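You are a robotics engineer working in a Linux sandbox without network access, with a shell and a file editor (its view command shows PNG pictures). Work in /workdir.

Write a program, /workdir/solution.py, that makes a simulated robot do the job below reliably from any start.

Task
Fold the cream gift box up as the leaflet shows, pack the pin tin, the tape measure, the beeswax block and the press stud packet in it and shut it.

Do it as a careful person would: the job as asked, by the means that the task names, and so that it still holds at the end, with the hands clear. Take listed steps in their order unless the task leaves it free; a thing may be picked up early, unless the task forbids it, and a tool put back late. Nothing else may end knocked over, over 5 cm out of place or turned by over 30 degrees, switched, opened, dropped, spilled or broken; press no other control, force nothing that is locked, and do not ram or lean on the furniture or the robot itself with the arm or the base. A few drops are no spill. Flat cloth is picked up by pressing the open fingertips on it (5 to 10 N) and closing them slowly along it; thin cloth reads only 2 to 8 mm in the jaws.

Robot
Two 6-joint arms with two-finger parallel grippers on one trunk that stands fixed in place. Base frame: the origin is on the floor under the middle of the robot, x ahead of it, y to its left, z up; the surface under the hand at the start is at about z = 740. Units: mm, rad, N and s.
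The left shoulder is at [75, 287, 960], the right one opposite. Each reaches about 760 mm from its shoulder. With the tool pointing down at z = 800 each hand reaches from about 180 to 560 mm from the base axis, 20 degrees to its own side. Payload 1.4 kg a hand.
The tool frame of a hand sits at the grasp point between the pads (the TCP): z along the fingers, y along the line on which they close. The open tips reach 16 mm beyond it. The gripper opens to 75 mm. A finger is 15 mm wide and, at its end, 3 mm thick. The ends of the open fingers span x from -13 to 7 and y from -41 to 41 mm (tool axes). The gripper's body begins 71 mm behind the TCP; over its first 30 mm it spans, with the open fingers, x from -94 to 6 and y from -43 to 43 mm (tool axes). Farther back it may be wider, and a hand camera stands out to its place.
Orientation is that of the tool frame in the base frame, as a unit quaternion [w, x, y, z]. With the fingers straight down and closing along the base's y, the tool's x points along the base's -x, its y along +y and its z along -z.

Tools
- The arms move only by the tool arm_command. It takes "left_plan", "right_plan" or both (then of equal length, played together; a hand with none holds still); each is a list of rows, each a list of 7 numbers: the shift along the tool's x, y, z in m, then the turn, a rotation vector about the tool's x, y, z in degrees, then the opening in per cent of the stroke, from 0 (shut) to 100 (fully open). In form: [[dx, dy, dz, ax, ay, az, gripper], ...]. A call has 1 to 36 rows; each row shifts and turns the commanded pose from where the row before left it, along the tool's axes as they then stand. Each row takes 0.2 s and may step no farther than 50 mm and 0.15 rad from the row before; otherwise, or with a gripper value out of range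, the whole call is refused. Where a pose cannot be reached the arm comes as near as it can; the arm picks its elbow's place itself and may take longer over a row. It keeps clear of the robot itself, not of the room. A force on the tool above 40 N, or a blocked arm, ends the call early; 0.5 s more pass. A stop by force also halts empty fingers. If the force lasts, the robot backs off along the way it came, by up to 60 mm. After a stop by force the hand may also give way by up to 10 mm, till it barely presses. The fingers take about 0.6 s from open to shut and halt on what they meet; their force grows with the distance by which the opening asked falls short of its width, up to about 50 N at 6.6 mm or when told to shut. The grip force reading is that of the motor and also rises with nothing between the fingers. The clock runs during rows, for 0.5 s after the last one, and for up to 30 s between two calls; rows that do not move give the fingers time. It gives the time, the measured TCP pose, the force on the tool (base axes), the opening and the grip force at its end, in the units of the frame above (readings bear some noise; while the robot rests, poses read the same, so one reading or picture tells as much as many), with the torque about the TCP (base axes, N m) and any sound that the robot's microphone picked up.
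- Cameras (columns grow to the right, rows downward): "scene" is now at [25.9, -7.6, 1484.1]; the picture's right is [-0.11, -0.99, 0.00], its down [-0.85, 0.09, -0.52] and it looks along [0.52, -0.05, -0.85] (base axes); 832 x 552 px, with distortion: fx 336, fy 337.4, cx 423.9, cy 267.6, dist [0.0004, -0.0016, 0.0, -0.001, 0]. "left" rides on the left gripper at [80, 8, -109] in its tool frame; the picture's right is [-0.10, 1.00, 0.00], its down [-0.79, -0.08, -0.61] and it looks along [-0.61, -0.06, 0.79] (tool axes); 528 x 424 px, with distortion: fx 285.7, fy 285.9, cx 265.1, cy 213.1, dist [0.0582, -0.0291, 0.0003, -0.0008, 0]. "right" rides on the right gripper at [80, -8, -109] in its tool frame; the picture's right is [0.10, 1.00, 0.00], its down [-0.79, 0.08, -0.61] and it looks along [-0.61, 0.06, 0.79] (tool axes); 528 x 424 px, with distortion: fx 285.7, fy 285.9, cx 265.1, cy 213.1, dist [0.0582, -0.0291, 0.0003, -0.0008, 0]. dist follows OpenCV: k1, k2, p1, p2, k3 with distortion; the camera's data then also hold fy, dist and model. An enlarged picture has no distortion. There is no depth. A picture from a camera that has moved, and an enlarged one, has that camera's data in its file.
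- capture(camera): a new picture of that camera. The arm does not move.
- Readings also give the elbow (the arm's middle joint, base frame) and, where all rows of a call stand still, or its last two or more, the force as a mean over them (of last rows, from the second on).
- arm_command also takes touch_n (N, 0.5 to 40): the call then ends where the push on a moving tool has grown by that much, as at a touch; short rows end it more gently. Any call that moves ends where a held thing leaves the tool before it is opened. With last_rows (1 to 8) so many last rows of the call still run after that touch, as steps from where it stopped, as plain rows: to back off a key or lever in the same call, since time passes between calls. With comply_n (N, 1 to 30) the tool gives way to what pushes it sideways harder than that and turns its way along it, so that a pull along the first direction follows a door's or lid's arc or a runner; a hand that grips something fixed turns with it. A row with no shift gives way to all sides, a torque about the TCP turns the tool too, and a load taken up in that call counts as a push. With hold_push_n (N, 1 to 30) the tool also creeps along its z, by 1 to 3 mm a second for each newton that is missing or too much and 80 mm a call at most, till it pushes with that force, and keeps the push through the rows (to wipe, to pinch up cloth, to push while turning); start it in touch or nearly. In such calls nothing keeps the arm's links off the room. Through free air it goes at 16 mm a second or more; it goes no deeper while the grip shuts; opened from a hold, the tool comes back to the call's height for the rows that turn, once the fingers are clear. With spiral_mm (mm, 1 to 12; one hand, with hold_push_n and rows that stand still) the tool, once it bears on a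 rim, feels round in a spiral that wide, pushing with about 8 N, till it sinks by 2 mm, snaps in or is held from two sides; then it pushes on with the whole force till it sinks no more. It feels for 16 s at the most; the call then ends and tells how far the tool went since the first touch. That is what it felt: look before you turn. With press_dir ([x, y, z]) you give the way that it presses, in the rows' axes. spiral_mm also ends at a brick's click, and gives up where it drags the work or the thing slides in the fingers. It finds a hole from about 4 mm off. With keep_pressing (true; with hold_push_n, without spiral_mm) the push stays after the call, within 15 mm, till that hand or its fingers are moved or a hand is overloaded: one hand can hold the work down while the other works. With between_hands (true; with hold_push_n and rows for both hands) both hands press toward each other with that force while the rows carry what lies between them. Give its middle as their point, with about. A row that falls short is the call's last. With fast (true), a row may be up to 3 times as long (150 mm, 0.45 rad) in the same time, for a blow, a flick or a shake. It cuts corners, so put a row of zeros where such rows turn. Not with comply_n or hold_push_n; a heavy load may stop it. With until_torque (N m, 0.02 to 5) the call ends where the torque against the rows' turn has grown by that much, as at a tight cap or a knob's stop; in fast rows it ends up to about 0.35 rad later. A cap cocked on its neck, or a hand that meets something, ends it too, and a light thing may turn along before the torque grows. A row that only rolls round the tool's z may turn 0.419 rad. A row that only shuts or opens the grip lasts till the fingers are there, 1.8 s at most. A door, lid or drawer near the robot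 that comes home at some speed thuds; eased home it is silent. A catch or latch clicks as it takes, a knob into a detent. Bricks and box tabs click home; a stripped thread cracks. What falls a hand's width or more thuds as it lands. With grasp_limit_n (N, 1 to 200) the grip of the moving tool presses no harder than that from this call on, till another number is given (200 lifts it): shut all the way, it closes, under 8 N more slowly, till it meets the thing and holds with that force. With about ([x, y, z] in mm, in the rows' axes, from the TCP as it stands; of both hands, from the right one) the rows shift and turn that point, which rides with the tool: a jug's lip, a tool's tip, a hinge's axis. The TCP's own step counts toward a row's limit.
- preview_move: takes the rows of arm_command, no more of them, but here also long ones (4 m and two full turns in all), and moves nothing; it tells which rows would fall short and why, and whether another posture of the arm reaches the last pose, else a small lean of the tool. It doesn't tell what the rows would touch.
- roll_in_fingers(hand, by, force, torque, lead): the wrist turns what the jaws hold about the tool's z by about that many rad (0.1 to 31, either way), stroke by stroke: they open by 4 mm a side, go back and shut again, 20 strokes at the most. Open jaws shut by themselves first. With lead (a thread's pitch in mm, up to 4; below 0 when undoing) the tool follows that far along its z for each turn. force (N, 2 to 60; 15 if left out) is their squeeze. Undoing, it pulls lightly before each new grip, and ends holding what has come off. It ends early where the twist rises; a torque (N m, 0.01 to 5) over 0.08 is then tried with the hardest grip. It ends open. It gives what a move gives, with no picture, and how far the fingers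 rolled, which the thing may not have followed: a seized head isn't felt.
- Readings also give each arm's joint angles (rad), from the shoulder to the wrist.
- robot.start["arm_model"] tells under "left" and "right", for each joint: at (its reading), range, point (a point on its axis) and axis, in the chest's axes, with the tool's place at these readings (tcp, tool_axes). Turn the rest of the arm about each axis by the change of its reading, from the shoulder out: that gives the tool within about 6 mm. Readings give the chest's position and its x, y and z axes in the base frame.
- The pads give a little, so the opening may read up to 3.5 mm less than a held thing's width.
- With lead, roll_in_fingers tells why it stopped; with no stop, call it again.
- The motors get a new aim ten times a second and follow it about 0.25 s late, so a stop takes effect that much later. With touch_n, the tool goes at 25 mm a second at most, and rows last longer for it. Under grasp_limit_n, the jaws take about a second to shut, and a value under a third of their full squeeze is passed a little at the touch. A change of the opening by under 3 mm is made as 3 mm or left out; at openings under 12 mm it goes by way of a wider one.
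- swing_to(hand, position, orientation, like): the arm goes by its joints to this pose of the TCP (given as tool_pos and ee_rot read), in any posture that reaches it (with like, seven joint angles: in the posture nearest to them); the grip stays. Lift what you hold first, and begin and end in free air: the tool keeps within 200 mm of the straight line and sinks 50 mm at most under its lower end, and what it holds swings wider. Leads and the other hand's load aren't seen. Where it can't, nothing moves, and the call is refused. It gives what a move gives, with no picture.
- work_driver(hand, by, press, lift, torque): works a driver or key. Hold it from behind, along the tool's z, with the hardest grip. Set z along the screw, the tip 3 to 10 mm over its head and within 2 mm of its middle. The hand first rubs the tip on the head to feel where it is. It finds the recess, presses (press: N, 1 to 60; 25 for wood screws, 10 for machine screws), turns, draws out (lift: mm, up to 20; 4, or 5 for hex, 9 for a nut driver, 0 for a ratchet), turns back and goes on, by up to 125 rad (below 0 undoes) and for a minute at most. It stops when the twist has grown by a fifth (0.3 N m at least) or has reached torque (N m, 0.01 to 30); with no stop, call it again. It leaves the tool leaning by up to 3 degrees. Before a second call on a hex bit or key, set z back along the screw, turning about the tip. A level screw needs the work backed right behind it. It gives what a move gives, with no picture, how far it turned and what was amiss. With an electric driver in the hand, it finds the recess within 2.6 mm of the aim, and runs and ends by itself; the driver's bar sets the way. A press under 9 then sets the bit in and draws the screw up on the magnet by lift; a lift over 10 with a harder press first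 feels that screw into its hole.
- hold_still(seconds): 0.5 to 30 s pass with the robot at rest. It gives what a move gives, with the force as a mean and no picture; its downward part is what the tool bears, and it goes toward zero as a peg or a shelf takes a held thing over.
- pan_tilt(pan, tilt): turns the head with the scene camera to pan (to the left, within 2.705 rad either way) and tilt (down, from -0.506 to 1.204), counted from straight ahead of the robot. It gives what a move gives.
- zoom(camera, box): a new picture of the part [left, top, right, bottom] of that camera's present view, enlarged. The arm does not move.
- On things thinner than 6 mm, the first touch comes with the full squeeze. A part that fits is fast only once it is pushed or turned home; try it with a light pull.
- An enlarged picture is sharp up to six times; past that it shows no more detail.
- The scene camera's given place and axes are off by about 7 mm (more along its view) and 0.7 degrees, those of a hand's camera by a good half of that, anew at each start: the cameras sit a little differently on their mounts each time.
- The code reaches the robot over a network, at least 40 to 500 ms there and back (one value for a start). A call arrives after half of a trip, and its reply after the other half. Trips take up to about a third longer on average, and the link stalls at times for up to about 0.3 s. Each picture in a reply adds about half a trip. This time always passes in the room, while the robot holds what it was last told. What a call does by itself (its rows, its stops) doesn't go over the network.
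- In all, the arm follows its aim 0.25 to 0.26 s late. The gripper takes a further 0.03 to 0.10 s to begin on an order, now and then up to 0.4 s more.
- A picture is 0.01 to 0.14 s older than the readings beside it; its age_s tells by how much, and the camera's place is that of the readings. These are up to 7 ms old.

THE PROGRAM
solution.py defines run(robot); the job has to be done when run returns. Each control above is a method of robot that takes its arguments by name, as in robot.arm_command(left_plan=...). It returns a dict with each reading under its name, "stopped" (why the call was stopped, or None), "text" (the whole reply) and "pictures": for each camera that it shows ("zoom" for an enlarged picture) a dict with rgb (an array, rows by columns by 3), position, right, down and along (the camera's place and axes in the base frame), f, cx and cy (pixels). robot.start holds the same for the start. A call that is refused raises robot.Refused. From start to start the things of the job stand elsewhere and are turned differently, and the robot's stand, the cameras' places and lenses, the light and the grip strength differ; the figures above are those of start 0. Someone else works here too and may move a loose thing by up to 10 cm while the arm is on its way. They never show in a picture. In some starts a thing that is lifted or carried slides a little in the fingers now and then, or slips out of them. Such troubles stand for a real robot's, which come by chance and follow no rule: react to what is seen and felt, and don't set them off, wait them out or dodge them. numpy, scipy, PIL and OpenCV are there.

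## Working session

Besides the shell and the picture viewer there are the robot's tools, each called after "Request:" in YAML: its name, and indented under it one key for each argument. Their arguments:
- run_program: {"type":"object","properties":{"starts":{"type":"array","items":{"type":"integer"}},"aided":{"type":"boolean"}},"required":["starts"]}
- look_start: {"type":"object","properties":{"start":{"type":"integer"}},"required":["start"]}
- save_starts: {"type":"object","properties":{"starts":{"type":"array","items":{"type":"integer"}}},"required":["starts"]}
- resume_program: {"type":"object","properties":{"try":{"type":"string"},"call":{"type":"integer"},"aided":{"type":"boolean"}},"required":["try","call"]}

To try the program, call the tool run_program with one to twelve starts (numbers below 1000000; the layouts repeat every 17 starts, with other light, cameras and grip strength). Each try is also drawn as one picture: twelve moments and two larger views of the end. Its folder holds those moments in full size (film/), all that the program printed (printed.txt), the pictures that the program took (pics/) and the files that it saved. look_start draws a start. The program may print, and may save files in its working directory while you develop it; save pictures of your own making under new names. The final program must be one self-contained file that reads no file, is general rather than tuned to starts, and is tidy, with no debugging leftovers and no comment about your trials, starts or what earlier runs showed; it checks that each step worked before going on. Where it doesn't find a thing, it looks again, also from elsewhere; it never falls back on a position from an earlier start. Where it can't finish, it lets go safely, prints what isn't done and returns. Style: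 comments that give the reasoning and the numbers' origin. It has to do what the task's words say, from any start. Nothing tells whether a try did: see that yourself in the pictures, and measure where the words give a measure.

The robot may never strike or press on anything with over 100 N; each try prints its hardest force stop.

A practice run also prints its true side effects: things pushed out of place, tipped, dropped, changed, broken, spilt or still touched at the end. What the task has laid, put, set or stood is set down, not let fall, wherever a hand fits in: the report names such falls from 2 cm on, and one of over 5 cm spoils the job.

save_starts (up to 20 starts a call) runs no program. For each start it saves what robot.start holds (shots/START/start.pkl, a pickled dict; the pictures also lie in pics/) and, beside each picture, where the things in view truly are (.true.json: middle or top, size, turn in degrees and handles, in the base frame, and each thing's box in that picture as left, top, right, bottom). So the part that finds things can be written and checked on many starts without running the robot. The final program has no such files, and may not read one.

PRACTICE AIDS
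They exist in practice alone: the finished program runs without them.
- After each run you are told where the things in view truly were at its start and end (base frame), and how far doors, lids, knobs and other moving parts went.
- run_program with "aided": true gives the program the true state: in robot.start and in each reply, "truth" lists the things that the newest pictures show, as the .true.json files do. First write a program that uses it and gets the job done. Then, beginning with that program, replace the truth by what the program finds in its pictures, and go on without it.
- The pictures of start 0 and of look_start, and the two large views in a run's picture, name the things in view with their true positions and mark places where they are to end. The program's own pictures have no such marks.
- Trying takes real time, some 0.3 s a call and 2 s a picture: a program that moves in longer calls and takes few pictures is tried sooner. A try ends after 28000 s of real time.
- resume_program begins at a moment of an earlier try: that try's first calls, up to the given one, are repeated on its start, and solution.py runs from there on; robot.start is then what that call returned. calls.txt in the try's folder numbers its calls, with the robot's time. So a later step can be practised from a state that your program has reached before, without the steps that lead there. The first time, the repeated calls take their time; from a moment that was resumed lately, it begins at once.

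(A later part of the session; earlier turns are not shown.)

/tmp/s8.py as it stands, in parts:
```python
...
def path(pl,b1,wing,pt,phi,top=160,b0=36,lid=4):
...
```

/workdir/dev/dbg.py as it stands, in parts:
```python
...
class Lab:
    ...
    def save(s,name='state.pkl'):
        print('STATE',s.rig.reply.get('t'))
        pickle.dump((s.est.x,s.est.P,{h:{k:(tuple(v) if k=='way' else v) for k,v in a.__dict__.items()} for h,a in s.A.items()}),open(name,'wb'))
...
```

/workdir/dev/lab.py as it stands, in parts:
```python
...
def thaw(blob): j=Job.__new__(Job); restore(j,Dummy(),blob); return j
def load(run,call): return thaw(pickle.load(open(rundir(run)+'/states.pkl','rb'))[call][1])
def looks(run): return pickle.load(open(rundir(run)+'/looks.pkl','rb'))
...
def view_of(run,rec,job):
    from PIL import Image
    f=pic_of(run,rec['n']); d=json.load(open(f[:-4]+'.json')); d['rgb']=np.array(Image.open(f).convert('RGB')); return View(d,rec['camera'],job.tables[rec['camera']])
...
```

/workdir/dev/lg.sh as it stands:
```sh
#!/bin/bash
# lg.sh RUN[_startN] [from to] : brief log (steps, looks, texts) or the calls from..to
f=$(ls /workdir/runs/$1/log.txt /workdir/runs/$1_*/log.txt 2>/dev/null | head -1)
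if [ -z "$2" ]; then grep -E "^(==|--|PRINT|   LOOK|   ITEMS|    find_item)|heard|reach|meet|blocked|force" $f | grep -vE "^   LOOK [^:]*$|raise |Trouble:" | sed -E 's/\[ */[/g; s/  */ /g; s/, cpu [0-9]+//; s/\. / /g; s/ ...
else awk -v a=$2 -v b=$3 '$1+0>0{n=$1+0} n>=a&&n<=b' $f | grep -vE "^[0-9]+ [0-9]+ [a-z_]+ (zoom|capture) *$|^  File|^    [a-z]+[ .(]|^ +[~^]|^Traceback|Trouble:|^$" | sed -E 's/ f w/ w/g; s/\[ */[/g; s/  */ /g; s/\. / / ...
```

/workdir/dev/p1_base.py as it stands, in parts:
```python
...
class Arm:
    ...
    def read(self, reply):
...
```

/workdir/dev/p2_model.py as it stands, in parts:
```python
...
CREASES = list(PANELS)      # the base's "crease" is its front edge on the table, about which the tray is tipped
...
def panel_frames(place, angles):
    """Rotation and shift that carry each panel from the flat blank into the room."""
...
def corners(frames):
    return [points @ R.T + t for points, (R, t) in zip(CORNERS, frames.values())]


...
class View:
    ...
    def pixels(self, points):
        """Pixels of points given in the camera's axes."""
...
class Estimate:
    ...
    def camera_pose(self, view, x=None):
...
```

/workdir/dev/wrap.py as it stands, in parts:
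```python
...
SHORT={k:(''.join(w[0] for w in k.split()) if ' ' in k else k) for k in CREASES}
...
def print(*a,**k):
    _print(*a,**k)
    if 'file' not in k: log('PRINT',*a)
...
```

```bash
cd /workdir && sed -n 76,330p dev/p2_model.py
```

```text
    del frames["table"]
    return frames


def corners(frames):
    return [points @ R.T + t for points, (R, t) in zip(CORNERS, frames.values())]


def hidden(frames, eye, points, beyond=False):
    """Which sight lines meet a panel before their point (with `beyond`: anywhere)."""
    met = np.zeros(len(points), bool)
    for name, (R, t) in frames.items():
        a, d = (eye - t) @ R, (points - eye) @ R
        share = -a[2] / np.where(np.abs(d[:, 2]) < 1e-6, 1e-6, d[:, 2])
        met |= (within(PANELS[name][3], *(a[:2] + share[:, None] * d[:, :2]).T) & (share > 0)
                & (beyond | (share < 1 - 1.5 / np.linalg.norm(d, axis=1))))
    return met


# ---------------------------------------------------------------- the things to pack

# Length and width in mm; the tint (see View); the share of it from which a pixel counts, which is higher where
# shaded card or the floor has a paler form of it; and how far the hue may stray, as light off the card warms it.
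Item = namedtuple("Item", "size round tint share stray")
ITEMS = {
    "press stud packet": Item((60, 40), False, (-0.11, 0.17), 0.45, 0.45),
    "pin tin": Item((48, 48), True, (1.17, -0.27), 0.62, 0.3),
    "beeswax block": Item((55, 34), False, (0.49, -1.07), 0.76, 0.35),
    "tape measure": Item((50, 50), True, (-0.43, -0.59), 0.45, 0.7),
}
ITEM_HEIGHT = 18.5
Sighting = namedtuple("Sighting", "xy yaw score")      # yaw: the heading of the long side


def outside(item, yaw, dx, dy):
    """How far points at these offsets from a thing's middle lie outside its footprint (below 0: inside)."""
    if item.round:
        return np.hypot(dx, dy) - item.size[0] / 2
    c, s = cs(yaw)
    return np.maximum(np.abs(c * dx + s * dy) - item.size[0] / 2, np.abs(c * dy - s * dx) - item.size[1] / 2)


# ---------------------------------------------------------------- pictures

def table_colour(rgb):
    """The log colour of the blue table, which is the bluest large thing in a picture."""
    log = np.log(cv2.GaussianBlur(rgb.astype(np.float32), (0, 0), 2) + 6).reshape(-1, 3)
    log = log[log[:, 2] > np.percentile(log[:, 2], 25)]     # dark pixels have no telling colour
    blueness = log[:, 2] - log[:, 0]
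    return np.median(log[blueness > np.percentile(blueness, 95) - 0.15], 0)


class View:
    """A picture with its lens, and the place and axes (columns: right, down, along) given for its camera."""

    def __init__(self, picture, camera, table):
        self.camera, self.rgb = camera, picture["rgb"]
        # Tint: log(red / green) and log(blue / green), less the table's in that camera, which takes out the
        # light and the colour cast. Grey is then at about (0.23, -0.14) and the card at (0.29, -0.30).
        self.log = np.log(cv2.GaussianBlur(self.rgb.astype(np.float32), (0, 0), 0.7) + 6)
        red, green, blue = np.moveaxis(self.log - table, -1, 0)
        red, blue = red - green, blue - green
        self.tint, self.warm = np.dstack([red, blue]), red - blue
        self.table = (self.warm < 0.22) & (blue > -0.2)
        self.card = ((self.warm > 0.46) & (blue < -0.2) & (blue > -0.85) & (red > 0.12) & (red < 0.2 - 0.6 * blue)
                     & (green > -0.45))
        self.f = np.array([picture["f"], picture.get("fy", picture["f"])])
        self.centre = np.array([picture["cx"], picture["cy"]])
        self.dist = np.array(picture.get("dist", np.zeros(5)))
        self.p = np.array(picture["position"], float)
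        self.R = Rotation.from_matrix(np.c_[picture["right"], picture["down"], picture["along"]]).as_matrix()

    def pixels(self, points):
        """Pixels of points given in the camera's axes."""
        x, y = np.moveaxis(points[..., :2] / np.maximum(points[..., 2:], 1.0), -1, 0)
        k1, k2, p1, p2, _ = self.dist
        r2 = np.minimum(x * x + y * y, 2.0)     # the lens model holds only inside the picture
        g = 1 + k1 * r2 + k2 * r2 * r2
        return self.centre + self.f * np.stack([x * g + 2 * p1 * x * y + p2 * (r2 + 2 * x * x),
                                                y * g + 2 * p2 * x * y + p1 * (r2 + 2 * y * y)], -1)

    def share(self, item):
        """For each pixel, how much of a thing's tint it has; -1 where it has another hue."""
        tint = np.float32(item.tint)
        share = self.tint @ tint / (tint @ tint)
        off = np.linalg.norm(self.tint - share[..., None] * tint, axis=-1) / np.linalg.norm(tint)
        return np.where(off < item.stray * np.abs(share) + 0.04 / np.linalg.norm(tint), share, -1)

    def inside(self, px, margin=3):
        size = np.array(self.rgb.shape[1::-1])
        return np.all((px > margin) & (px < size - 1 - margin), -1)


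def sample(image, px):
    px = px.astype(np.float32)
    return cv2.remap(image, px[..., 0], px[..., 1], cv2.INTER_LINEAR, borderMode=cv2.BORDER_REPLICATE)


# The estimate's parts: joint offsets and camera mounts (shift, turn), the box's x, y and turn, its creases,
# and what a single picture's camera pose is off by beyond that.
OFFSET = {"left": slice(0, 6), "right": slice(6, 12)}
MOUNT = {"left": slice(12, 18), "right": slice(18, 24), "scene": slice(24, 30)}
PLACE, FOLDS, JITTER = slice(30, 33), slice(33, 33 + len(CREASES)), slice(33 + len(CREASES), 39 + len(CREASES))
APEX = np.array([[6.3, -39.0, 15.0], [6.3, 39.0, 15.0]])    # the open fingers' ends as the hand camera sees them


class Estimate:
    """An iterated Kalman filter over the robot's errors and the box's state, fed with edges in pictures."""

    def __init__(self, rig):
        self.rig = rig
        self.x, spread = np.zeros(JITTER.stop), np.full(JITTER.stop, 1e-4)
        for side in SIDES:
            spread[OFFSET[side]] = [0.02, 0.03, 0.03, 0.05, 0.04, 0.05]
            spread[MOUNT[side]] = [4, 4, 4, 0.006, 0.006, 0.006]
        spread[MOUNT["scene"]] = [6, 6, 9, 0.011, 0.011, 0.011]
        self.P = np.diag(spread ** 2)
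        self.seen = self.x[FOLDS].copy()        # the creases at the last look

    def forget(self, part, spread, value=None):
        self.P[part, :] = self.P[:, part] = 0
        index = np.arange(len(self.x))[part]
        self.P[index, index] = np.square(spread)
        if value is not None:
            self.x[part] = value

    def loosen(self, part, spread):
        index = np.arange(len(self.x))[part]
        self.P[index, index] += np.square(spread)

    def camera_pose(self, view, x=None):
        x = self.x if x is None else x
        p, R, mount = view.p, view.R, x[MOUNT[view.camera]]
        p, R = p + R @ mount[:3], R @ turn(mount[3:])
        if view.camera in SIDES:
            arm = self.rig.arms[view.camera]
            (p0, R0), (p1, R1) = arm.fk(arm.q)[:2], arm.fk(arm.true_q(x[OFFSET[view.camera]]))[:2]
            step = turn(x[JITTER][3:]) @ R1 @ R0.T
            p, R = p1 + x[JITTER][:3] + step @ (p - p0), step @ R
        return p, R

    def edge_points(self, x, chosen, lift):
        frames = panel_frames(x[PLACE], x[FOLDS])
        R, t = (np.array([f[k] for f in frames.values()])[EDGE_PANEL[chosen]] for k in (0, 1))
        return np.einsum("nij,nj->ni", R, EDGE_POINT[chosen] + lift) + t

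    def update(self, residual, parts, x, noise, robust=True):
        """Gauss-Newton on the prior and robustly weighted residuals; gives the new state and its covariance."""
        index = np.concatenate([np.arange(len(x))[part] for part in parts])
        information = np.linalg.inv(self.P)
        for _ in range(2):
            e = residual(x)
            J = np.zeros((len(e), len(x)))
            for i in index:
                nudged = x.copy()
                nudged[i] += 1e-4
                J[:, i] = (residual(nudged) - e) / 1e-4
            step = np.zeros(len(x))
            for _ in range(4):
                w = 1 / (1 + robust * ((e + J @ step) / noise) ** 2) ** 2 / noise ** 2
                H = J.T @ (w[:, None] * J) + information
                step = -np.linalg.solve(H, J.T @ (w * e) + information @ (x - self.x))
            x = x + step
        return x, np.linalg.inv(H)

    def accept(self, x, P):
        self.x, self.P = x, (P + P.T) / 2
        for side, arm in self.rig.arms.items():
            # The arm stays where it is, so its way point moves with the new offsets.
            q = arm.ik(arm.way.p, arm.way.R, arm.aim + arm.offset)
            p, R = arm.fk(q - arm.offset + x[OFFSET[side]])[:2]
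            arm.offset, arm.way = x[OFFSET[side]].copy(), arm.way._replace(p=p, R=R)

    def see_fingertips(self, view):
        """The open fingers' ends in a hand's picture tell where its camera sits."""
        arm = self.rig.arms[view.camera]
        p, R = arm.fk(arm.q)[:2]
        points = (p + (APEX - TIP) @ R.T - view.p) @ view.R

        def predict(x):
            mount = x[MOUNT[view.camera]]
            return view.pixels((points - mount[:3]) @ turn(mount[3:]))

        found = [finger_apex(view.rgb.max(2).astype(np.float32), px) for px in predict(self.x)]
        if any(px is None for px in found):
            return False
        self.accept(*self.update(lambda x: (predict(x) - found).ravel(), [MOUNT[view.camera]], self.x, 1.0, False))
        return True

    def see_outline(self, view, reach, guess=None):
        """Fit the card's outline against the blue table; gives the number of edge points that agree."""
        self.forget(JITTER, [0.8] * 3 + [0.003] * 3, 0.0)
        red, light = np.exp(view.log[..., 0]), np.exp(view.log[..., 1])
        parts = [MOUNT[view.camera], PLACE, FOLDS]
        if view.camera in SIDES:
            parts += [OFFSET[view.camera], JITTER]
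        x = self.x if guess is None else guess
        for span in [s for s in (48, 24, 12, 6, 4) if s <= reach]:
            chosen, lift, px, normal = self.silhouette(view, x)
            t = np.arange(-span - 3, span + 3.1, 0.5)
            line = px[:, None] + normal[:, None] * t[:, None]
            w, l, r = (sample(image, line) for image in (view.warm, light, red))
            # Card inside, table outside; a much darker outside is a finger.
            step = (r[:, 5:-7] - r[:, 7:-5]) * ((w[:, :-12] > 0.44) & (w[:, 12:] < 0.25)
                                                & (l[:, 12:] > 0.3 * l[:, :-12]))
            k, i = step[:, 1:-1].argmax(1) + 1, np.arange(len(px))
            bend = np.minimum(-1e-3, step[i, k - 1] - 2 * step[i, k] + step[i, k + 1])
            target = px + normal * (t[6:-6][k] + 0.25 * (step[i, k - 1] - step[i, k + 1]) / bend)[:, None]
            good = step[i, k] > 8
            if good.sum() < 20:
                return 0
            chosen, lift, target, normal = chosen[good], lift[good], target[good], normal[good]

            def residual(x):
                p, R = self.camera_pose(view, x)
                return ((view.pixels((self.edge_points(x, chosen, lift) - p) @ R) - target) * normal).sum(1)

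            x, P = self.update(residual, parts, x, span / 4)
        self.accept(x, P)
        return int((np.abs(residual(x)) < 1.5).sum())

    def silhouette(self, view, x):
        """The edge samples on the box's outline in a picture: indices, lift to the card's face, pixels, normals."""
        p, R = self.camera_pose(view, x)
        frames = panel_frames(x[PLACE], x[FOLDS])
        every = np.arange(len(EDGE_POINT))
        point = self.edge_points(x, every, 0.0)
        along, out, up = (self.edge_points(x, every, d) - point for d in (EDGE_ALONG, EDGE_OUT, Z))
        across = np.cross(point - p, along)
        across *= (np.sign((across * out).sum(1)) / np.linalg.norm(across, axis=1))[:, None]
        clear = ~hidden(frames, p, point + 2.5 * across, beyond=True)
        lift = np.sign((across * up).sum(1))[:, None] * Z * CARD / 2
        local = (self.edge_points(x, every, lift) - p) @ R
        px = view.pixels(local)
        tangent = view.pixels(local + along @ R) - px
        normal = np.c_[tangent[:, 1], -tangent[:, 0]] / (np.linalg.norm(tangent, axis=1)[:, None] + 1e-9)
        normal *= np.sign(((view.pixels(local + across @ R) - px) * normal).sum(1))[:, None]
        keep = clear & (local[:, 2] > 30) & view.inside(px)
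        return every[keep], lift[keep], px[keep], normal[keep]

    def misfit(self, view):
        """A function of the state: in mm^2, the table that the box would cover less the card that it covers."""
        p, R = self.camera_pose(view)
        area = (2 * np.linalg.norm(np.r_[self.x[PLACE][:2], TABLE_Z] - p) / view.f[0]) ** 2
        evidence = area * (view.table.astype(np.float32) - view.card)[::2, ::2]
        # Card before card shows only by its cut edges, which are thin lines poor in blue.
        line = cv2.morphologyEx(view.log[..., 2], cv2.MORPH_BLACKHAT, np.ones((7, 7)))
        amid_card = (cv2.blur(np.float32(view.card), (9, 9)) > 0.3) & (cv2.blur(np.float32(view.table), (9, 9)) < 0.1)
        base = panel_frames(self.x[PLACE], self.x[FOLDS])["base"]
        for slot in SLOTS:      # these are such lines too
            cv2.fillPoly(line, [np.int32(view.pixels((slot @ base[0].T + base[1] - p) @ R).round())], 0)
        line = (cv2.dilate(np.clip(line / 0.4, 0, 1), np.ones((3, 3))) - 0.3) * amid_card
        cut = np.flatnonzero(EDGE_CUT)

        def cost(x, lines):
```

```bash
cd /workdir && cat dev/evl.py; python3 dev/ov.py 076_start7 191 near | tail -8
```

```text
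# evl.py RUN... : replay the looks, list the creases that are misjudged
exec(open('/workdir/dev/lab.py').read()); import time
from multiprocessing import Pool
def one(run):
    out=[]; seen=None; errs=[]
    for rec in looks(run):
        if rec['fn']!='see_box' or rec['kw'].get('anywhere'): continue
        j=thaw(rec['state']); ang=pickle.loads(rec['state'])[6]; truth=np.array([ang.get(k,0) for k in CREASES]); sp=np.sqrt(np.diag(j.est.P))[FOLDS]; exp=np.degrees(j.est.x[FOLDS])
        j.est.seen=np.radians(exp if seen is None else seen); seen=truth
        if not (sp>0.04).any() or np.abs(truth-exp)[sp<=0.04].max()>25: continue
        t=time.process_time(); n=j.est.see_box(view_of(run,rec,j)); t=time.process_time()-t; est=np.degrees(j.est.x[FOLDS])
        errs+=list(np.abs(est-truth)[sp>0.04])
        if np.abs(est-truth)[sp>0.04].max()>7: out.append(f"{run} {rec['n']} n{n} {t:.1f}s "+' '.join(f'{SHORT[k]}:{a:.0f}>{b:.0f}/{c:.0f}' for k,a,b,c,d in zip(CREASES,exp,est,truth,sp) if d>.04))
    return out,errs
runs=[os.path.basename(os.path.dirname(f)) for p in sys.argv[1:] for f in sorted(glob.glob(f'/workdir/runs/{p}*/looks.pkl'))]
R=Pool(2).map(one,runs,1); print('\n'.join(sum([r[0] for r in R],[]))); e=np.array(sum([r[1] for r in R],[])); print(len(e),'median %.1f'%np.median(e),'>7:',(e>7).sum(),'>15:',(e>15).sum())
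191 near:96/96 nfe:-39/-40 nbe:-38/-40
near 70:2385 72:2139 74:2279 76:2189 78:2032 80:1866 82:1666 84:1509 86:1397 88:1217 90:1136 92:950 94:87 96:0 98:720 100:1011 102:1139 104:1116 106:1239 108:1317 110:1369
near 70:2584 72:2337 74:2403 76:2384 78:2204 80:1929 82:1737 84:1617 86:1490 88:1354 90:1231 92:1079 94:188 96:0 98:758 100:1054 102:1186 104:1223 106:1264 108:1356 110:1405
```

```bash
cd /workdir && sed -n 330,420p dev/p2_model.py; W=140 dev/lg.sh 076_start7 186 191
```

```text
        def cost(x, lines):
            frames = panel_frames(x[PLACE], x[FOLDS])
            covered, sunk = np.zeros(evidence.shape, np.uint8), 0.0
            for points in corners(frames):
                cv2.fillPoly(covered, [np.int32(view.pixels((points - p) @ R) * 4)], 1, shift=3)
                sunk += max(0.0, TABLE_Z - 3 - points[:, 2].min())
            total = evidence[covered > 0].sum() + 30 * sunk     # no panel goes through the table
            if lines:
                points = self.edge_points(x, cut, 0.0)
                points = points[(self.edge_points(x, cut, EDGE_OUT[cut]) - points)[:, 2] > 0.5]     # facing up
                points = points[~hidden(frames, p, points + Z)]
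                if len(points):
                    total -= 25 * sample(line, view.pixels((points - p) @ R)[None]).sum()
            return total

        return cost

    def see_box(self, view, anywhere=False):
        """Search for the box's place and its uncertain creases, then fit them finely."""
        misfit, expected, spread = self.misfit(view), self.x[FOLDS].copy(), np.sqrt(np.diag(self.P))[FOLDS]
        moves = np.vstack([np.zeros(3), np.eye(3), -np.eye(3)]) * [1, 1, 0.007]
        unsure = np.flatnonzero(spread > 0.04)

        def cost(x, creases=True):
            # Where nothing shows, a slight pull keeps a crease at what is expected.
            return misfit(x, creases) + 72 * np.log1p(((x[FOLDS] - expected) / (3 * spread))[unsure] ** 2).sum()

        def best(x, index, values, creases=False):
            trials = np.tile(x, (len(values), 1))
            trials[:, index] = values
            return min(trials, key=lambda trial: cost(trial, creases))

        def climb(x, steps):
            for step in steps:
                x = best(x, PLACE, x[PLACE] + step * moves)
            for i in unsure:
                # A fold may have come to anything between nothing at all and what was meant.
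                low, high = np.sort([self.seen[i], expected[i]]) + [-3 * spread[i], 3 * spread[i]]
                x = best(x, FOLDS.start + i, np.arange(max(low, -1.1), min(high, 1.95), 0.03), True)
            return x

        starts = [self.x, self.x.copy()]
        starts[1][FOLDS.start + unsure] = self.seen[unsure]
        if anywhere:
            # The blank is nearly symmetric, so the best place for every heading is followed up.
            starts = [best(self.x, PLACE, [(x, y, yaw) for x in range(260, 600, 45) for y in range(-480, 140, 45)])
                      for yaw in np.arange(-np.pi, np.pi, 0.3)]
        elif np.abs(starts[1] - self.x).max() < 0.3:
            del starts[1]
        found = [climb(climb(x, (24,) * 5 + (12, 12, 12, 6, 6, 6, 3, 3, 3)), (3, 3, 1.5, 1.5)) for x in starts]
        before, fits = (self.x, self.P), [(39, self.x, self.P)]     # fewer than 40 edge points prove nothing
        for x in sorted(found, key=lambda x: cost(x, not anywhere))[:8 if anywhere else 1]:
            self.x, self.P = (a.copy() for a in before)
            self.loosen(PLACE, x[PLACE] - self.x[PLACE])
            self.x[FOLDS] = x[FOLDS]
            fits.append((self.see_outline(view, 24 if anywhere else 6, x), self.x, self.P))
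        count, x, P = max(fits, key=lambda fit: fit[0])
        self.accept(x, P)
        self.seen = x[FOLDS].copy()
        return count

    def from_above(self, view, image, xs, ys, z):
        """An image of a view laid onto the level plane at z, with rows along x; 0 where it is out of view."""
        p, R = self.camera_pose(view)
        local = (np.stack(np.broadcast_arrays(xs[:, None], ys[None], z), -1) - p) @ R
        px = view.pixels(local)
        return sample(image.astype(np.float32), px) * (view.inside(px, 0) & (local[..., 2] > 30))

    def find_item(self, view, item, middle, half, step):
        """The best match of a thing's footprint within `half` mm of `middle`, or None."""
        xs, ys = (c + np.arange(-h - 45, h + 45, step) for c, h in zip(middle, half))
        # What has the thing's colour both at the height of its top and of its foot is its footprint.
        share = view.share(item)
        share = np.minimum(*(cv2.morphologyEx(self.from_above(view, share, xs, ys, TABLE_Z + z), cv2.MORPH_CLOSE,
                                              np.ones((12 // step + 1,) * 2))      # closed over white lettering
                             for z in (1.0, ITEM_HEIGHT)))
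        if item.tint[1] > 0:
            # Shadows make the table bluer, and light off the card makes a blue thing less so.
            share -= np.maximum(cv2.morphologyEx(share, cv2.MORPH_OPEN, np.ones((64 // step + 1,) * 2)), -0.25)
        like = np.clip((share - item.share) / 0.2 + 0.5, 0, 1)
        offsets = np.arange(-(44 // step), 44 // step + 1) * step
        found = []
        for yaw in [0] if item.round else range(0, 180, 3):
            d = outside(item, yaw, offsets[:, None], offsets[None])
            template = np.float32(np.clip(-d / 2, -1, 1) * (d < 8))
            score = cv2.filter2D(like, -1, template / template[d < 0].sum(), borderType=cv2.BORDER_CONSTANT)
            i, j = np.unravel_index(score.argmax(), score.shape)
            found.append(Sighting(np.array([xs[i], ys[j]]), yaw, score[i, j]))
        found = max(found, key=lambda sighting: sighting.score)
        return found if found.score > 0.35 else None

186 push_wall R[-35 -19 30] e[3.9 0.3 8.9] f[0.9 0 -1.9] w44.3 near=150 nbe=-25 nfe=-24
187 push_wall R[-33 -20 27] e[7.8 0.2 6.7] f[1.5 -0 -3.4] w44.3 near=155 nbe=-43 nfe=-43
188 push_wall hold_still near=161 nbe=-70 nfe=-70
189 push_wall R[-73 -22 95] e[3 -1.7 0.7] w66.3 near=96 nbe=-40 nfe=-40
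190 park R[-146 -352 222] e[0.6 -1.8 2 ] w75.0 
 LOOK [381.7 -108.8 10.5] d[12.7 5.2 0.5] near:92>-4/96 nfe:-25>2/-40 nbe:-25>32/-40
-- lift_wall near (call 191)
```

View /workdir/m1.png

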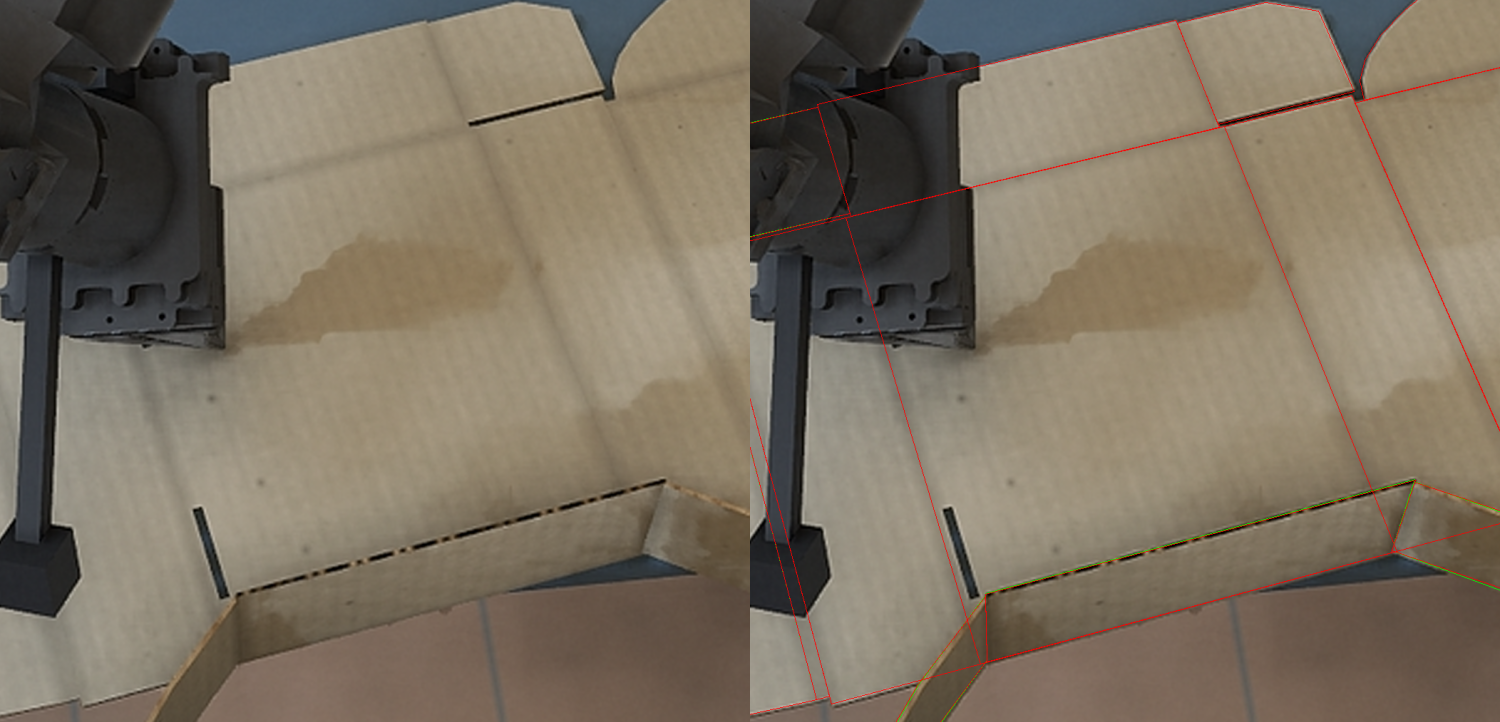

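```bash
cd /workdir && cat > /tmp/s2.py <<'E'
exec(open('/workdir/dev/lab.py').read())
from PIL import Image
tiles=[]
for run in sorted(os.path.basename(d) for d in glob.glob('runs/076_*')+glob.glob('runs/074_*')):
    L=[r for r in looks(run) if r['fn']=='see_box' and not r['kw'].get('anywhere')]
    rec=next((r for r in L if pickle.loads(r['state'])[6].get('near',0)>80),None)
    if rec is None: continue
    j=thaw(rec['state']); v=view_of(run,rec,j); ang=pickle.loads(rec['state'])[6]
    p,R=j.est.camera_pose(v); fr=panel_frames(j.place,np.radians([ang.get(k,0) for k in CREASES]))
    cov=np.zeros(v.card.shape,np.uint8); wall=cov.copy()
    for k,pts in zip(fr,corners(fr)):
        cv2.fillPoly(cov,[np.int32(v.pixels((pts-p)@R))],1)
        if 'near' in k and 'wing' not in k: cv2.fillPoly(wall,[np.int32(v.pixels((pts-p)@R))],1)
    inn=cv2.erode(cov,np.ones((9,9)))>0; out=cv2.dilate(cov,np.ones((15,15)))==0; wall=cv2.erode(wall,np.ones((7,7)))>0
    green=(v.log-j.tables['scene'])[...,1]
    rows=np.arange(len(cov))[:,None]>len(cov)*0.6
    fl=out&rows&(v.warm>0.35)&(green>-0.7); cd=inn&(v.warm>0.46)&(green>-0.45); wl=wall&(v.warm>0.4)
    f=lambda m:(np.percentile((v.tint[...,0]+0.6*v.tint[...,1])[m],[2,50,98])*100).round() if m.sum()>50 else None
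    g=lambda m:(np.median(np.c_[v.tint[m],green[m]],0)*100).round() if m.sum()>50 else None
    print(run,'floor',fl.sum(),g(fl),f(fl),'as card %.2f'%v.card[fl].mean() if fl.sum() else '','| card',g(cd),f(cd),'| wall',g(wl),f(wl),'%.2f'%v.card[wall].mean())
    im=v.rgb.copy(); im[v.card&out]=(255,0,0); im[~v.card&inn]//=2; tiles.append(cv2.resize(im,(400,266)))
while len(tiles)%4: tiles.append(tiles[0]*0)
Image.fromarray(np.vstack([np.hstack(tiles[i:i+4]) for i in range(0,len(tiles),4)])).save('m1.png')
E
python3 /tmp/s2.py
```

```text
074_start3 floor 107068 [ 39. -27. -25.] [12. 23. 26.] as card 0.03 | card [ 31. -31.  30.] [11. 13. 14.] | wall [ 32. -32.   7.] [11. 13. 14.] 1.00
074_start9 floor 17505 [ 26. -21. -63.] [  7.  13. 106.] as card 0.00 | card [ 29. -32.  41.] [ 8. 10. 11.] | wall [ 28. -32.  10.] [ 7.  9. 10.] 1.00
076_start0 floor 15765 [ 27. -23. -57.] [-19.  12.  17.] as card 0.01 | card [ 30. -33.  43.] [ 8. 10. 12.] | wall [ 29. -34.   8.] [ 7.  9. 11.] 1.00
076_start1 floor 8625 [ 26. -22. -59.] [10. 13. 15.] as card 0.00 | card [ 30. -33.  40.] [ 9. 10. 11.] | wall [ 29. -33.   3.] [ 8.  9. 10.] 1.00
076_start10 floor 16466 [ 29. -26. -57.] [ 1. 13. 16.] as card 0.00 | card [ 32. -35.  37.] [ 8. 10. 11.] | wall [ 30. -35.   7.] [ 8.  9. 10.] 0.99
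076_start13 floor 8625 [ 26. -22. -59.] [10. 13. 15.] as card 0.00 | card [ 30. -33.  40.] [ 9. 10. 11.] | wall [ 29. -33.   3.] [ 8.  9. 10.] 1.00
076_start2 floor 13630 [ 23. -17. -56.] [ 9. 13. 17.] as card 0.00 | card [ 29. -30.  34.] [ 9. 11. 13.] | wall [ 27. -29.   4.] [ 7. 10. 12.] 1.00
076_start4 floor 52397 [ 38. -29. -19.] [ 2. 21. 24.] as card 0.18 | card [ 33. -35.  30.] [10. 11. 12.] | wall [ 33. -38.  -6.] [ 9. 11. 12.] 0.99
076_start5 floor 101124 [ 35. -21. -20.] [12. 23. 24.] as card 0.01 | card [ 30. -32.  43.] [ 9. 11. 13.] | wall [ 32. -34.  12.] [10. 12. 13.] 1.00
076_start6 floor 15257 [ 24. -18. -56.] [10. 13. 16.] as card 0.00 | card [ 29. -31.  32.] [ 8. 10. 12.] | wall [ 27. -30.  -8.] [ 7.  9. 11.] 1.00
076_start7 floor 89150 [ 39. -30.  -9.] [12. 21. 23.] as card 0.12 | card [ 31. -34.  36.] [10. 11. 12.] | wall [ 33. -36.   4.] [10. 12. 13.] 1.00
076_start8 floor 55658 [ 41. -34.   2.] [ 8. 20. 23.] as card 0.23 | card [ 31. -32.  32.] [ 9. 11. 13.] | wall [ 32. -34.  -4.] [ 9. 11. 14.] 0.98
```

View /workdir/m1.png

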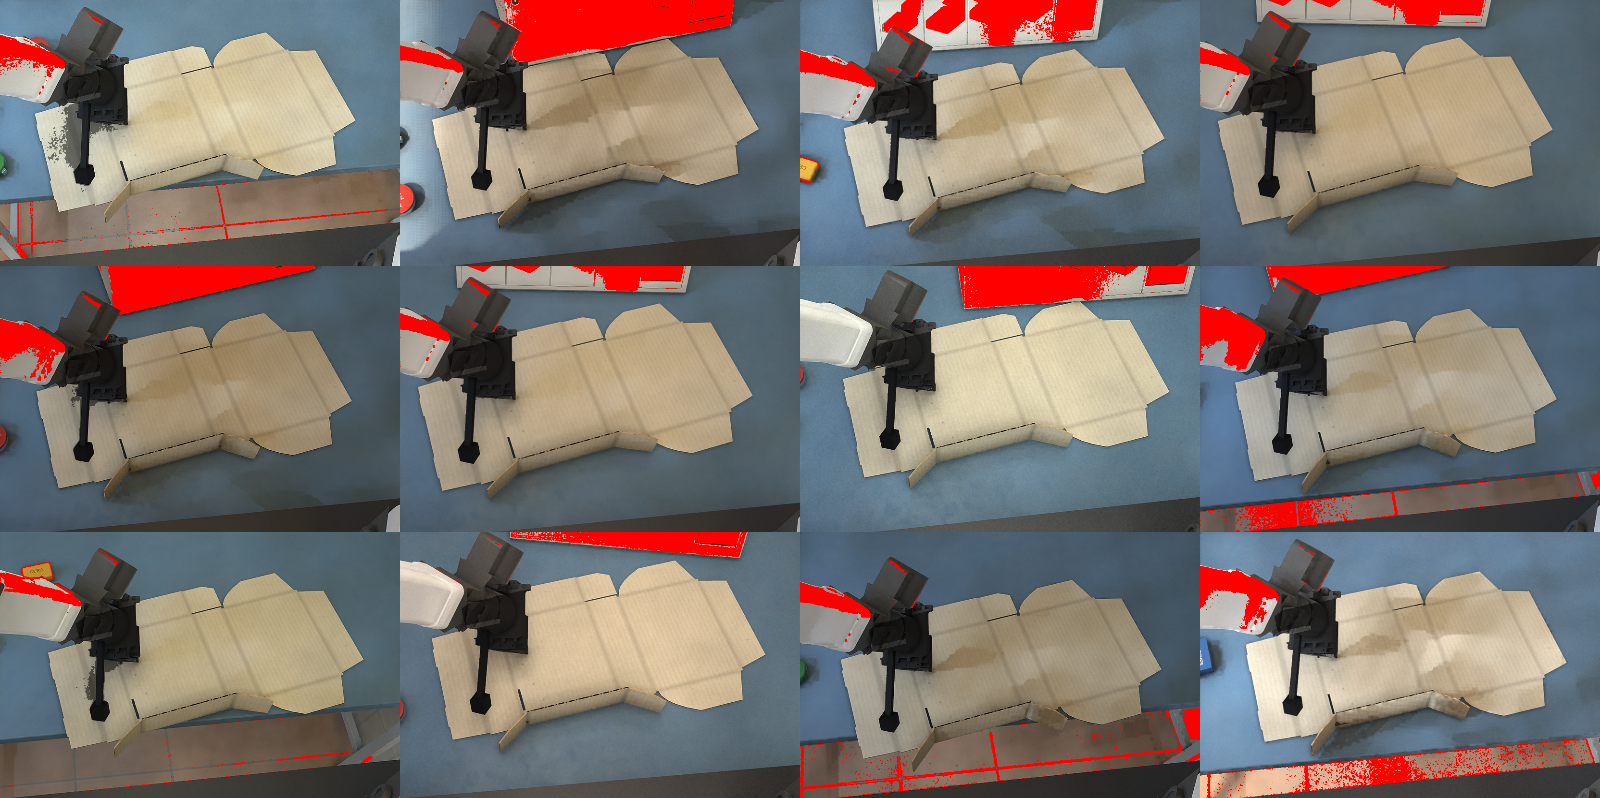

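```bash
cd /workdir && grep -n "\.card\|\.table\b" dev/p[3-6]*.py; (time python3 dev/evl.py 076) 2>&1 | tail -40
```

```text
dev/p3_place.py:135:            table = cv2.findNonZero(cv2.morphologyEx(np.uint8(self.scene.table), cv2.MORPH_OPEN, np.ones((15, 15))))
dev/p3_place.py:137:                self.scene.card &= cv2.fillPoly(np.zeros(self.scene.card.shape), [cv2.convexHull(table)], 1) > 0
dev/p3_place.py:151:        free = np.uint8(self.est.from_above(view, view.table, xs, ys, TABLE_Z) > 0.5)
dev/p4_items.py:136:            table = self.est.from_above(view, view.table, xs, ys, TABLE_Z) > 0.5
076_start10 635 n157 1.7s lid:62>63/62 flap:60>56/57 nw:92>79/90
076_start10 638 n166 0.8s lid:62>63/63 flap:60>55/57 nw:76>70/90
076_start10 644 n132 0.8s lid:62>65/64 flap:64>56/57 nw:74>70/90
076_start10 658 n189 1.5s lid:78>81/81 flap:95>99/94 nw:70>72/90
076_start13 350 n339 1.8s ffe:90>103/95 nfe:97>97/97 nbe:90>90/90
076_start2 392 n344 2.0s ffe:90>106/94 nfe:95>95/97 nbe:94>93/92
076_start2 478 n317 1.2s back:30>33/90 lid:6>2/0
076_start2 495 n341 1.7s back:33>28/29 lid:2>2/-1 flap:-0>-9/-9 nw:91>96/89
076_start4 342 n342 1.9s ffe:90>106/98 nfe:97>97/96 nbe:92>92/92
076_start4 475 n157 1.1s back:30>35/90 lid:6>2/0
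076_start4 547 n270 1.8s back:24>21/22 lid:-2>1/1 flap:-11>12/4 fw:89>88/88 nw:88>89/90
076_start4 690 n193 0.7s lid:62>64/63 flap:64>60/60 nw:92>76/90
076_start4 704 n246 1.5s lid:78>82/81 flap:95>83/94 nw:77>71/90
076_start5 322 n305 1.8s ffe:90>108/97 nfe:99>97/97 nbe:94>93/93
076_start5 342 n316 1.9s front:30>40/38 ffe:108>104/97 nfe:97>94/97 nbe:93>94/93
076_start5 411 n219 1.1s back:30>33/90 lid:6>5/3
076_start5 579 n197 1.7s lid:62>63/62 flap:60>57/58 nw:90>76/89
076_start5 582 n214 0.7s lid:62>63/62 flap:60>57/58 nw:75>68/89
076_start5 589 n217 1.5s lid:62>64/63 flap:64>57/58 nw:66>66/89
076_start5 606 n267 1.6s lid:78>82/82 flap:95>82/94 nw:66>58/89
076_start5 621 n264 1.3s lid:80>90/94 flap:88>87/86 nw:54>54/89
076_start6 387 n344 1.9s ffe:90>106/96 nfe:93>97/96 nbe:99>99/98
076_start6 477 n202 1.1s back:30>34/90 lid:6>4/4
076_start6 489 n314 1.7s back:35>27/28 lid:4>5/3 flap:-0>-8/-9 nw:91>100/89
076_start6 637 n240 1.7s lid:62>64/63 flap:60>58/59 nw:89>75/89
076_start6 640 n239 0.7s lid:62>65/64 flap:60>58/59 nw:83>81/89
076_start7 191 n203 1.9s near:92>-2/96 nfe:-25>-1/-40 nbe:-25>32/-40
076_start7 230 n251 2.3s near:-4>-6/96 nfe:2>1/-40 nbe:32>36/-31
076_start7 232 n226 2.1s near:-6>-3/96 nfe:0>1/-40 nbe:40>34/-31
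076_start7 239 n208 1.9s near:-6>-7/96 nfe:-0>1/-40 nbe:33>31/-31
076_start7 280 n256 2.1s near:-5>2/96 nfe:1>4/-40 nbe:32>30/-31
076_start7 282 n235 2.1s near:-5>-3/96 nfe:10>2/-40 nbe:31>32/-31
076_start7 288 n215 2.0s near:-4>-4/96 nfe:2>2/-40 nbe:28>33/-31
076_start8 464 n254 1.0s back:30>34/90 lid:6>-0/0
076_start8 667 n332 0.6s lid:80>91/94 flap:88>74/86 nw:89>89/90
505 median 1.4 >7: 58 >15: 36

real	2m16.203s
user	4m13.193s
sys	0m1.104s
```

```bash
cd /workdir && dev/lg.sh 076_start13 | sed -n '/STEP 10/,$p' | head -30; n=$(grep -m1 "^-- roll_inner" runs/076_start13/log.txt | grep -oE "[0-9]+"); W=130 dev/lg.sh 076_start13 $n $((n+20))
```

```text
== STEP 10 fold in the near front ear (call 294)
 LOOK [377 -114.8 10.1] d[-3 -7.8 -0.9] nbe:93>91/90
 LOOK [377 -114.8 10.1] d[-3 -7.8 -0.9] nbe:91>91/90
 LOOK [377 -114.8 10.1] d[-3 -7.8 -0.9] nbe:91>90/90
-- fold_ear left near front ear 161 6 (call 306)
 LOOK [377.6 -114.9 9.7] d[-2.4 -7.9 -1.3] near:90>90/85 nfe:90>97/97 nbe:90>90/90
== STEP 11 fold in the far front ear (call 327)
-- fold_ear left far front ear 161 6 (call 327)
 LOOK [376.9 -114.9 9.8] d[-2.1 -7.9 -1.2] ffe:90>104/95 near:90>90/85 nfe:97>97/97 nbe:90>90/90
== STEP 12 fold up the front wall (call 350)
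 LOOK [376.4 -115.4 9.8] d[-2.6 -8.4 -1.2] front:30>40/38 ffe:104>101/95 near:90>90/85 nfe:97>98/97 nbe:90>91/90
== STEP 13 roll the inner wall over and lock its tabs (call 372)
-- roll_inner_wall (call 372)
PRINT Trying to roll the inner wall over and lock its tabs: the inner wall does not roll over
-- stand_back (call 404)
== STEP 13 roll the inner wall over and lock its tabs (call 412)
 LOOK [376.6 -116 9.7] d[-2.4 -8 -1.3] front:40>40/51 rim:0>0/39 ffe:101>94/95 nfe:98>94/97 nbe:91>93/90
 LOOK [376.6 -116 9.7] d[-2.4 -8 -1.3] front:40>40/51 rim:0>0/39 ffe:94>96/95 nfe:94>94/97 nbe:93>92/90
 LOOK [376.6 -116 9.7] d[-2.4 -8 -1.3] front:40>40/51 rim:0>0/39 ffe:96>96/95 nfe:94>94/97 nbe:92>92/90
-- roll_inner_wall (call 422)
PRINT Trying to roll the inner wall over and lock its tabs: the inner wall does not roll over
-- stand_back (call 454)
== STEP 13 roll the inner wall over and lock its tabs (call 462)
 LOOK [376.7 -116.8 9.6] d[-2.3 -7.8 -1.4] front:40>40/51 rim:0>0/40 ffe:96>98/95 nfe:94>95/97 nbe:92>92/90
 LOOK [376.8 -116.8 9.6] d[-2.2 -7.8 -1.4] front:40>40/51 rim:0>0/40 ffe:98>96/95 nfe:95>95/97 nbe:92>91/90
 LOOK [376.8 -116.8 9.6] d[-2.2 -7.8 -1.4] front:40>40/51 rim:0>0/40 ffe:96>96/95 nfe:95>94/97 nbe:91>91/90
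-- roll_inner_wall (call 472)
PRINT Trying to roll the inner wall over and lock its tabs: the inner wall does not roll over
-- stand_back (call 501)
PRINT Not done: roll the inner wall over and lock its tabs; fold up the back wall with the lid; fold in the lid's near wing; fold in the lid's far win
 LOOK [376.4 -115.4 9.8] d[-2.6 -8.4 -1.2] front:30>40/38 ffe:104>101/95 near:90>90/85 nfe:97>98/97 nbe:90>91/90
== STEP 13 roll the inner wall over and lock its tabs (call 372, cpu 33)
-- roll_inner_wall (call 372)
373 roll_inner_wall L[-4 204 100] e[-3.7 0.7 -7.4] w8.4 
374 roll_inner_wall L[-1 185 39] e[-0.8 -3 -0.6] w8.4 
375 roll_inner_wall L[3 184 41] e[2.8 -3.5 2.2] w8.4 
376 roll_inner_wall L[3 186 42] e[3.4 -2.1 2.6] w8.4 
377 roll_inner_wall L[1 187 39] e[1.5 -0.9 -0.6] w8.4 
378 roll_inner_wall L[3 79 92] e[2.5 -4.9 4 ] f[-0 -1.8 -0.3] w8.4 inner=3 rim=4 front=90
379 roll_inner_wall L[3 70 91] e[3.2 -7.7 6.8] f[-0 -2.1 -0.9] w22.5 inner=11 rim=12
380 roll_inner_wall L[3 67 85] e[3.1 -8.8 8.2] f[-0 -1.7 -1.3] w37.6 inner=14 rim=20
381 roll_inner_wall L[3 67 77] e[3 -9.4 6.6] f[0 -1.8 -2.1] w49.6 rim=30 ffe=96
382 roll_inner_wall L[3 63 70] e[3 -10.5 3.4] f[-0 -1.9 -3.3] w49.6 rim=42
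383 roll_inner_wall L[3 60 63] e[2.7 -10.5 1.2] f[-0 -1.5 -3.8] w49.6 rim=54
384 roll_inner_wall L[2 60 60] e[2 -2.2 3.1] f[-0 -1.5 -4.2] w40.7 inner=12 rim=62 ffe=101
385 roll_inner_wall L[2 59 59] e[2.2 -2.1 5.7] f[-0 -1.5 -4.9] w40.7 rim=65 near=86
386 roll_inner_wall L[2 60 59] e[2.2 -1.9 6.9] f[-0 -1.5 -5.9] w40.7 rim=66 nfe=98
387 roll_inner_wall L[2 60 58] e[2.2 -1.9 7.1] f[-0 -1.5 -7 ] w40.7 
388 roll_inner_wall L[2 60 58] e[2 -1.9 7.1] f[-0 -1.5 -8 ] w40.7 rim=67
389 roll_inner_wall L[2 60 58] e[2 -1.8 7.2] f[-0 -1.5 -9.1] w40.7 
390 roll_inner_wall L[2 60 58] e[2 -1.7 7.3] f[-0 -1.5 -10.2] w40.7 
391 roll_inner_wall L[2 60 57] e[1.8 -1.4 7.1] f[-0 -1.5 -11.3] w40.7 
392 roll_inner_wall L[2 60 57] e[1.8 -1.4 7 ] f[-0 -1.5 -12.3] w40.5 
```

```bash
cd /workdir && python3 - <<'E'
exec(open('/workdir/dev/lab.py').read())
for d in sorted(glob.glob('runs/076_*')):
    S=pickle.load(open(d+'/states.pkl','rb'))
    for k,v in S.items():
        if v[0].startswith('roll the inner'):
            a=pickle.loads(v[1])[6]; print(d[5:],k,*[f"{SHORT[c]}={a.get(c,0):.0f}" for c in ('near','far','near front ear','far front ear','near back ear','far back ear','front')]); break
E
W=130 dev/lg.sh 076_start13 393 412; n=$(grep -m1 "^-- roll_inner" runs/076_start8/log.txt | grep -oE "[0-9]+"); W=130 dev/lg.sh 076_start8 $((n+5)) $((n+20)); dev/lg.sh 076_start4 | sed -n '/STEP 13/,/STEP 14/p'
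```

```text
076_start0 399 near=90 far=88 nfe=95 ffe=95 nbe=92 fbe=95 front=36
076_start1 321 near=87 far=89 nfe=96 ffe=97 nbe=96 fbe=95 front=39
076_start10 382 near=92 far=84 nfe=97 ffe=94 nbe=89 fbe=94 front=38
076_start13 372 near=85 far=89 nfe=97 ffe=95 nbe=90 fbe=93 front=38
076_start2 414 near=88 far=87 nfe=97 ffe=94 nbe=92 fbe=95 front=38
076_start4 364 near=88 far=88 nfe=96 ffe=98 nbe=92 fbe=96 front=38
076_start5 342 near=88 far=83 nfe=97 ffe=97 nbe=93 fbe=96 front=38
076_start6 409 near=87 far=89 nfe=96 ffe=96 nbe=98 fbe=94 front=38
076_start8 392 near=89 far=88 nfe=96 ffe=96 nbe=95 fbe=93 front=38
393 roll_inner_wall L[2 60 57] e[1.8 -1.3 7.1] f[-0 -1.5 -13.3] w40.5 
394 roll_inner_wall L[2 60 57] e[1.8 -1.2 7.1] f[-0 -1.5 -13.8] w40.5 
395 roll_inner_wall L[2 60 57] e[1.7 -1.4 7 ] f[-0 -1.5 -13.8] w40.5 rim=68
396 roll_inner_wall L[2 60 57] e[1.9 -1.4 7.3] f[-0 -1.5 -13.8] w40.5 
397 roll_inner_wall L[2 60 57] e[1.9 -1.4 7.4] f[-0 -1.5 -13.7] w40.5 
398 roll_inner_wall L[2 60 57] e[1.8 -1.3 7.4] f[-0 -1.5 -13.7] w40.5 
399 roll_inner_wall L[2 60 57] e[1.8 -1.3 7.4] f[-0 -1.5 -13.7] w40.5 
400 roll_inner_wall L[2 60 57] e[1.8 -1.3 7.4] f[-0 -1.5 -13.7] w40.5 
401 roll_inner_wall L[2 60 57] e[1.8 -1.4 7.4] f[-0 -1.5 -13.7] w40.5 
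402 roll_inner_wall L[2 60 57] e[1.8 -1.4 7.4] f[-0 -1.5 -13.7] w40.5 
403 roll_inner_wall L[2 60 57] e[1.8 -1.4 7.4] f[-0 -1.5 -13.7] w40.5 
404 roll_inner_wall L[2 60 57] e[1.8 -1.4 7.4] f[-0 -1.5 -13.7] w40.5 
 try: f()
PRINT Trying to roll the inner wall over and lock its tabs: the inner wall does not roll over
-- stand_back (call 404)
405 stand_back L[1 59 58] e[0.4 -0.7 2.2] w40.5 rim=69
406 stand_back L[2 58 60] e[0.8 -2.3 3.6] w56.7 inner=8 ffe=99
407 stand_back R[-16 -44 2] e[1.5 0.2 2.8] w0.0 rim=70
408 stand_back R[-17 -38 6] e[0.1 6.2 6.4] w15.8 ffe=96
409 stand_back L[0 69 94] e[-0.5 1.1 -1.8] w56.7 inner=1 rim=41 front=62 ffe=95 nfe=97
410 park L[36 497 221] e[-1.9 1.3 0.8] w74.5 front=51 rim=39
411 stand_back R[-24 -60 37] e[-1 2.5 1.5] w16.0 
412 park R[-140 -345 219] e[-2.8 0.9 -1.1] w74.5 
== STEP 13 roll the inner wall over and lock its tabs (call 412, cpu 34)
397 roll_inner_wall L[2 187 40] e[1.6 -0.9 1 ] w8.1 
398 roll_inner_wall L[-1 81 92] e[-0.9 -2.5 4.5] f[-0 -1.8 -0.3] w8.1 inner=3 rim=4 front=90
399 roll_inner_wall L[3 70 93] e[3.2 -6.9 8 ] f[-0 -2.1 -0.9] w23.1 inner=11 rim=12 front=91
400 roll_inner_wall L[2 68 87] e[2.4 -8.4 9.3] f[0 -2 -1.5] w36.1 inner=14 rim=19
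401 roll_inner_wall L[2 66 80] e[2.1 -10.6 8.1] f[0 -2.4 -2.6] w47.2 rim=28
402 roll_inner_wall L[2 64 72] e[2 -10.1 5.1] f[-0 -2.3 -3.7] w50.3 rim=39
403 roll_inner_wall L[2 63 64] e[1.6 -8.7 1.4] f[-0 -1.8 -4.6] w50.3 inner=13 rim=50
404 roll_inner_wall L[1 60 55] e[1.1 -6.6 -2.5] f[-0 -1.5 -5.2] w50.3 rim=66
405 roll_inner_wall L[1 62 48] e[0.6 0.4 -2.8] f[-0 -1.5 -5 ] w39.2 rim=80
406 roll_inner_wall L[0 63 46] e[0.2 0.2 2.9] f[-0 -1.5 -4.6] w36.3 rim=82 inner=19 far=89
407 roll_inner_wall L[0 63 42] e[0.3 -0.5 3.2] f[-0 -1.5 -4.6] w36.3 rim=85 inner=23 ffe=95 near=90
408 roll_inner_wall L[0 64 38] e[0.2 -0.1 1 ] f[-0 -1.5 -4.6] w33.3 rim=97 inner=20 ffe=93 nfe=94 near=91 far=91
409 roll_inner_wall L[0 70 28] e[0.1 2.4 -0.2] f[-0 -1.5 -7 ] w23.4 rim=103 inner=42 ffe=92 nfe=92
410 roll_inner_wall L[2 70 7] e[1.5 2.2 -11 ] f[-0 -1.5 -8 ] w23.4 inner=57
411 roll_inner_wall L[2 71 6] e[1.6 1.1 1.2] f[-0 -1.5 -2 ] w20.3 inner=80 front=90 rim=84 ffe=90 nfe=90 stopped in row 4 (left ha
412 roll_inner_wall L[1 70 5] e[1.5 0 0.1] f[-0 -1.5 -2 ] w20.4 R[-16 -47 1] e[-1.1 -3 -1.8] f[0 0 -14] w0.0 rim=85
== STEP 13 roll the inner wall over and lock its tabs (call 364)
-- roll_inner_wall (call 364)
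-- lock_tabs (call 389)
396 914 lock_tabs L[3 78 1] e[3.3 1 -11 ] f[0 0 -15] w6.5 inner=92 rim=88 heard: click, click stopped in row 4 (left hand): the force on the tool pass
 self.go("left", way(FRONT_WALL, 12, 0, 0, 0, (0, -force), u), speed=4, rest=3)
PRINT Trying to roll the inner wall over and lock its tabs: stopped in row 4 (left hand): the force on the tool passed its limit at 40 N (the readings
-- stand_back (call 396)
== STEP 13 roll the inner wall over and lock its tabs (call 404)
 LOOK [378 -113.6 7.8] d[-7 -0.6 0.8] front:39>39/90 rim:0>0/88 inner:0>0/92 ffe:103>95/90 nfe:94>94/90 nbe:95>96/92
 LOOK [378 -113.6 7.7] d[-7 -0.6 0.7] front:39>39/90 rim:0>0/88 inner:0>0/92 ffe:95>94/90 nfe:94>94/90 nbe:96>94/92
 LOOK [377.9 -113.4 7.7] d[-7.1 -0.4 0.7] front:39>39/90 rim:0>0/88 inner:0>0/92 ffe:94>94/90 nfe:94>94/90 nbe:94>95/92
-- roll_inner_wall (call 414)
-- lock_tabs (call 434)
 LOOK [377.9 -115.1 7.4] d[-7.1 -0.1 0.4] fbe:90>90/96
== STEP 14 fold up the back wall with the lid (call 448)
```

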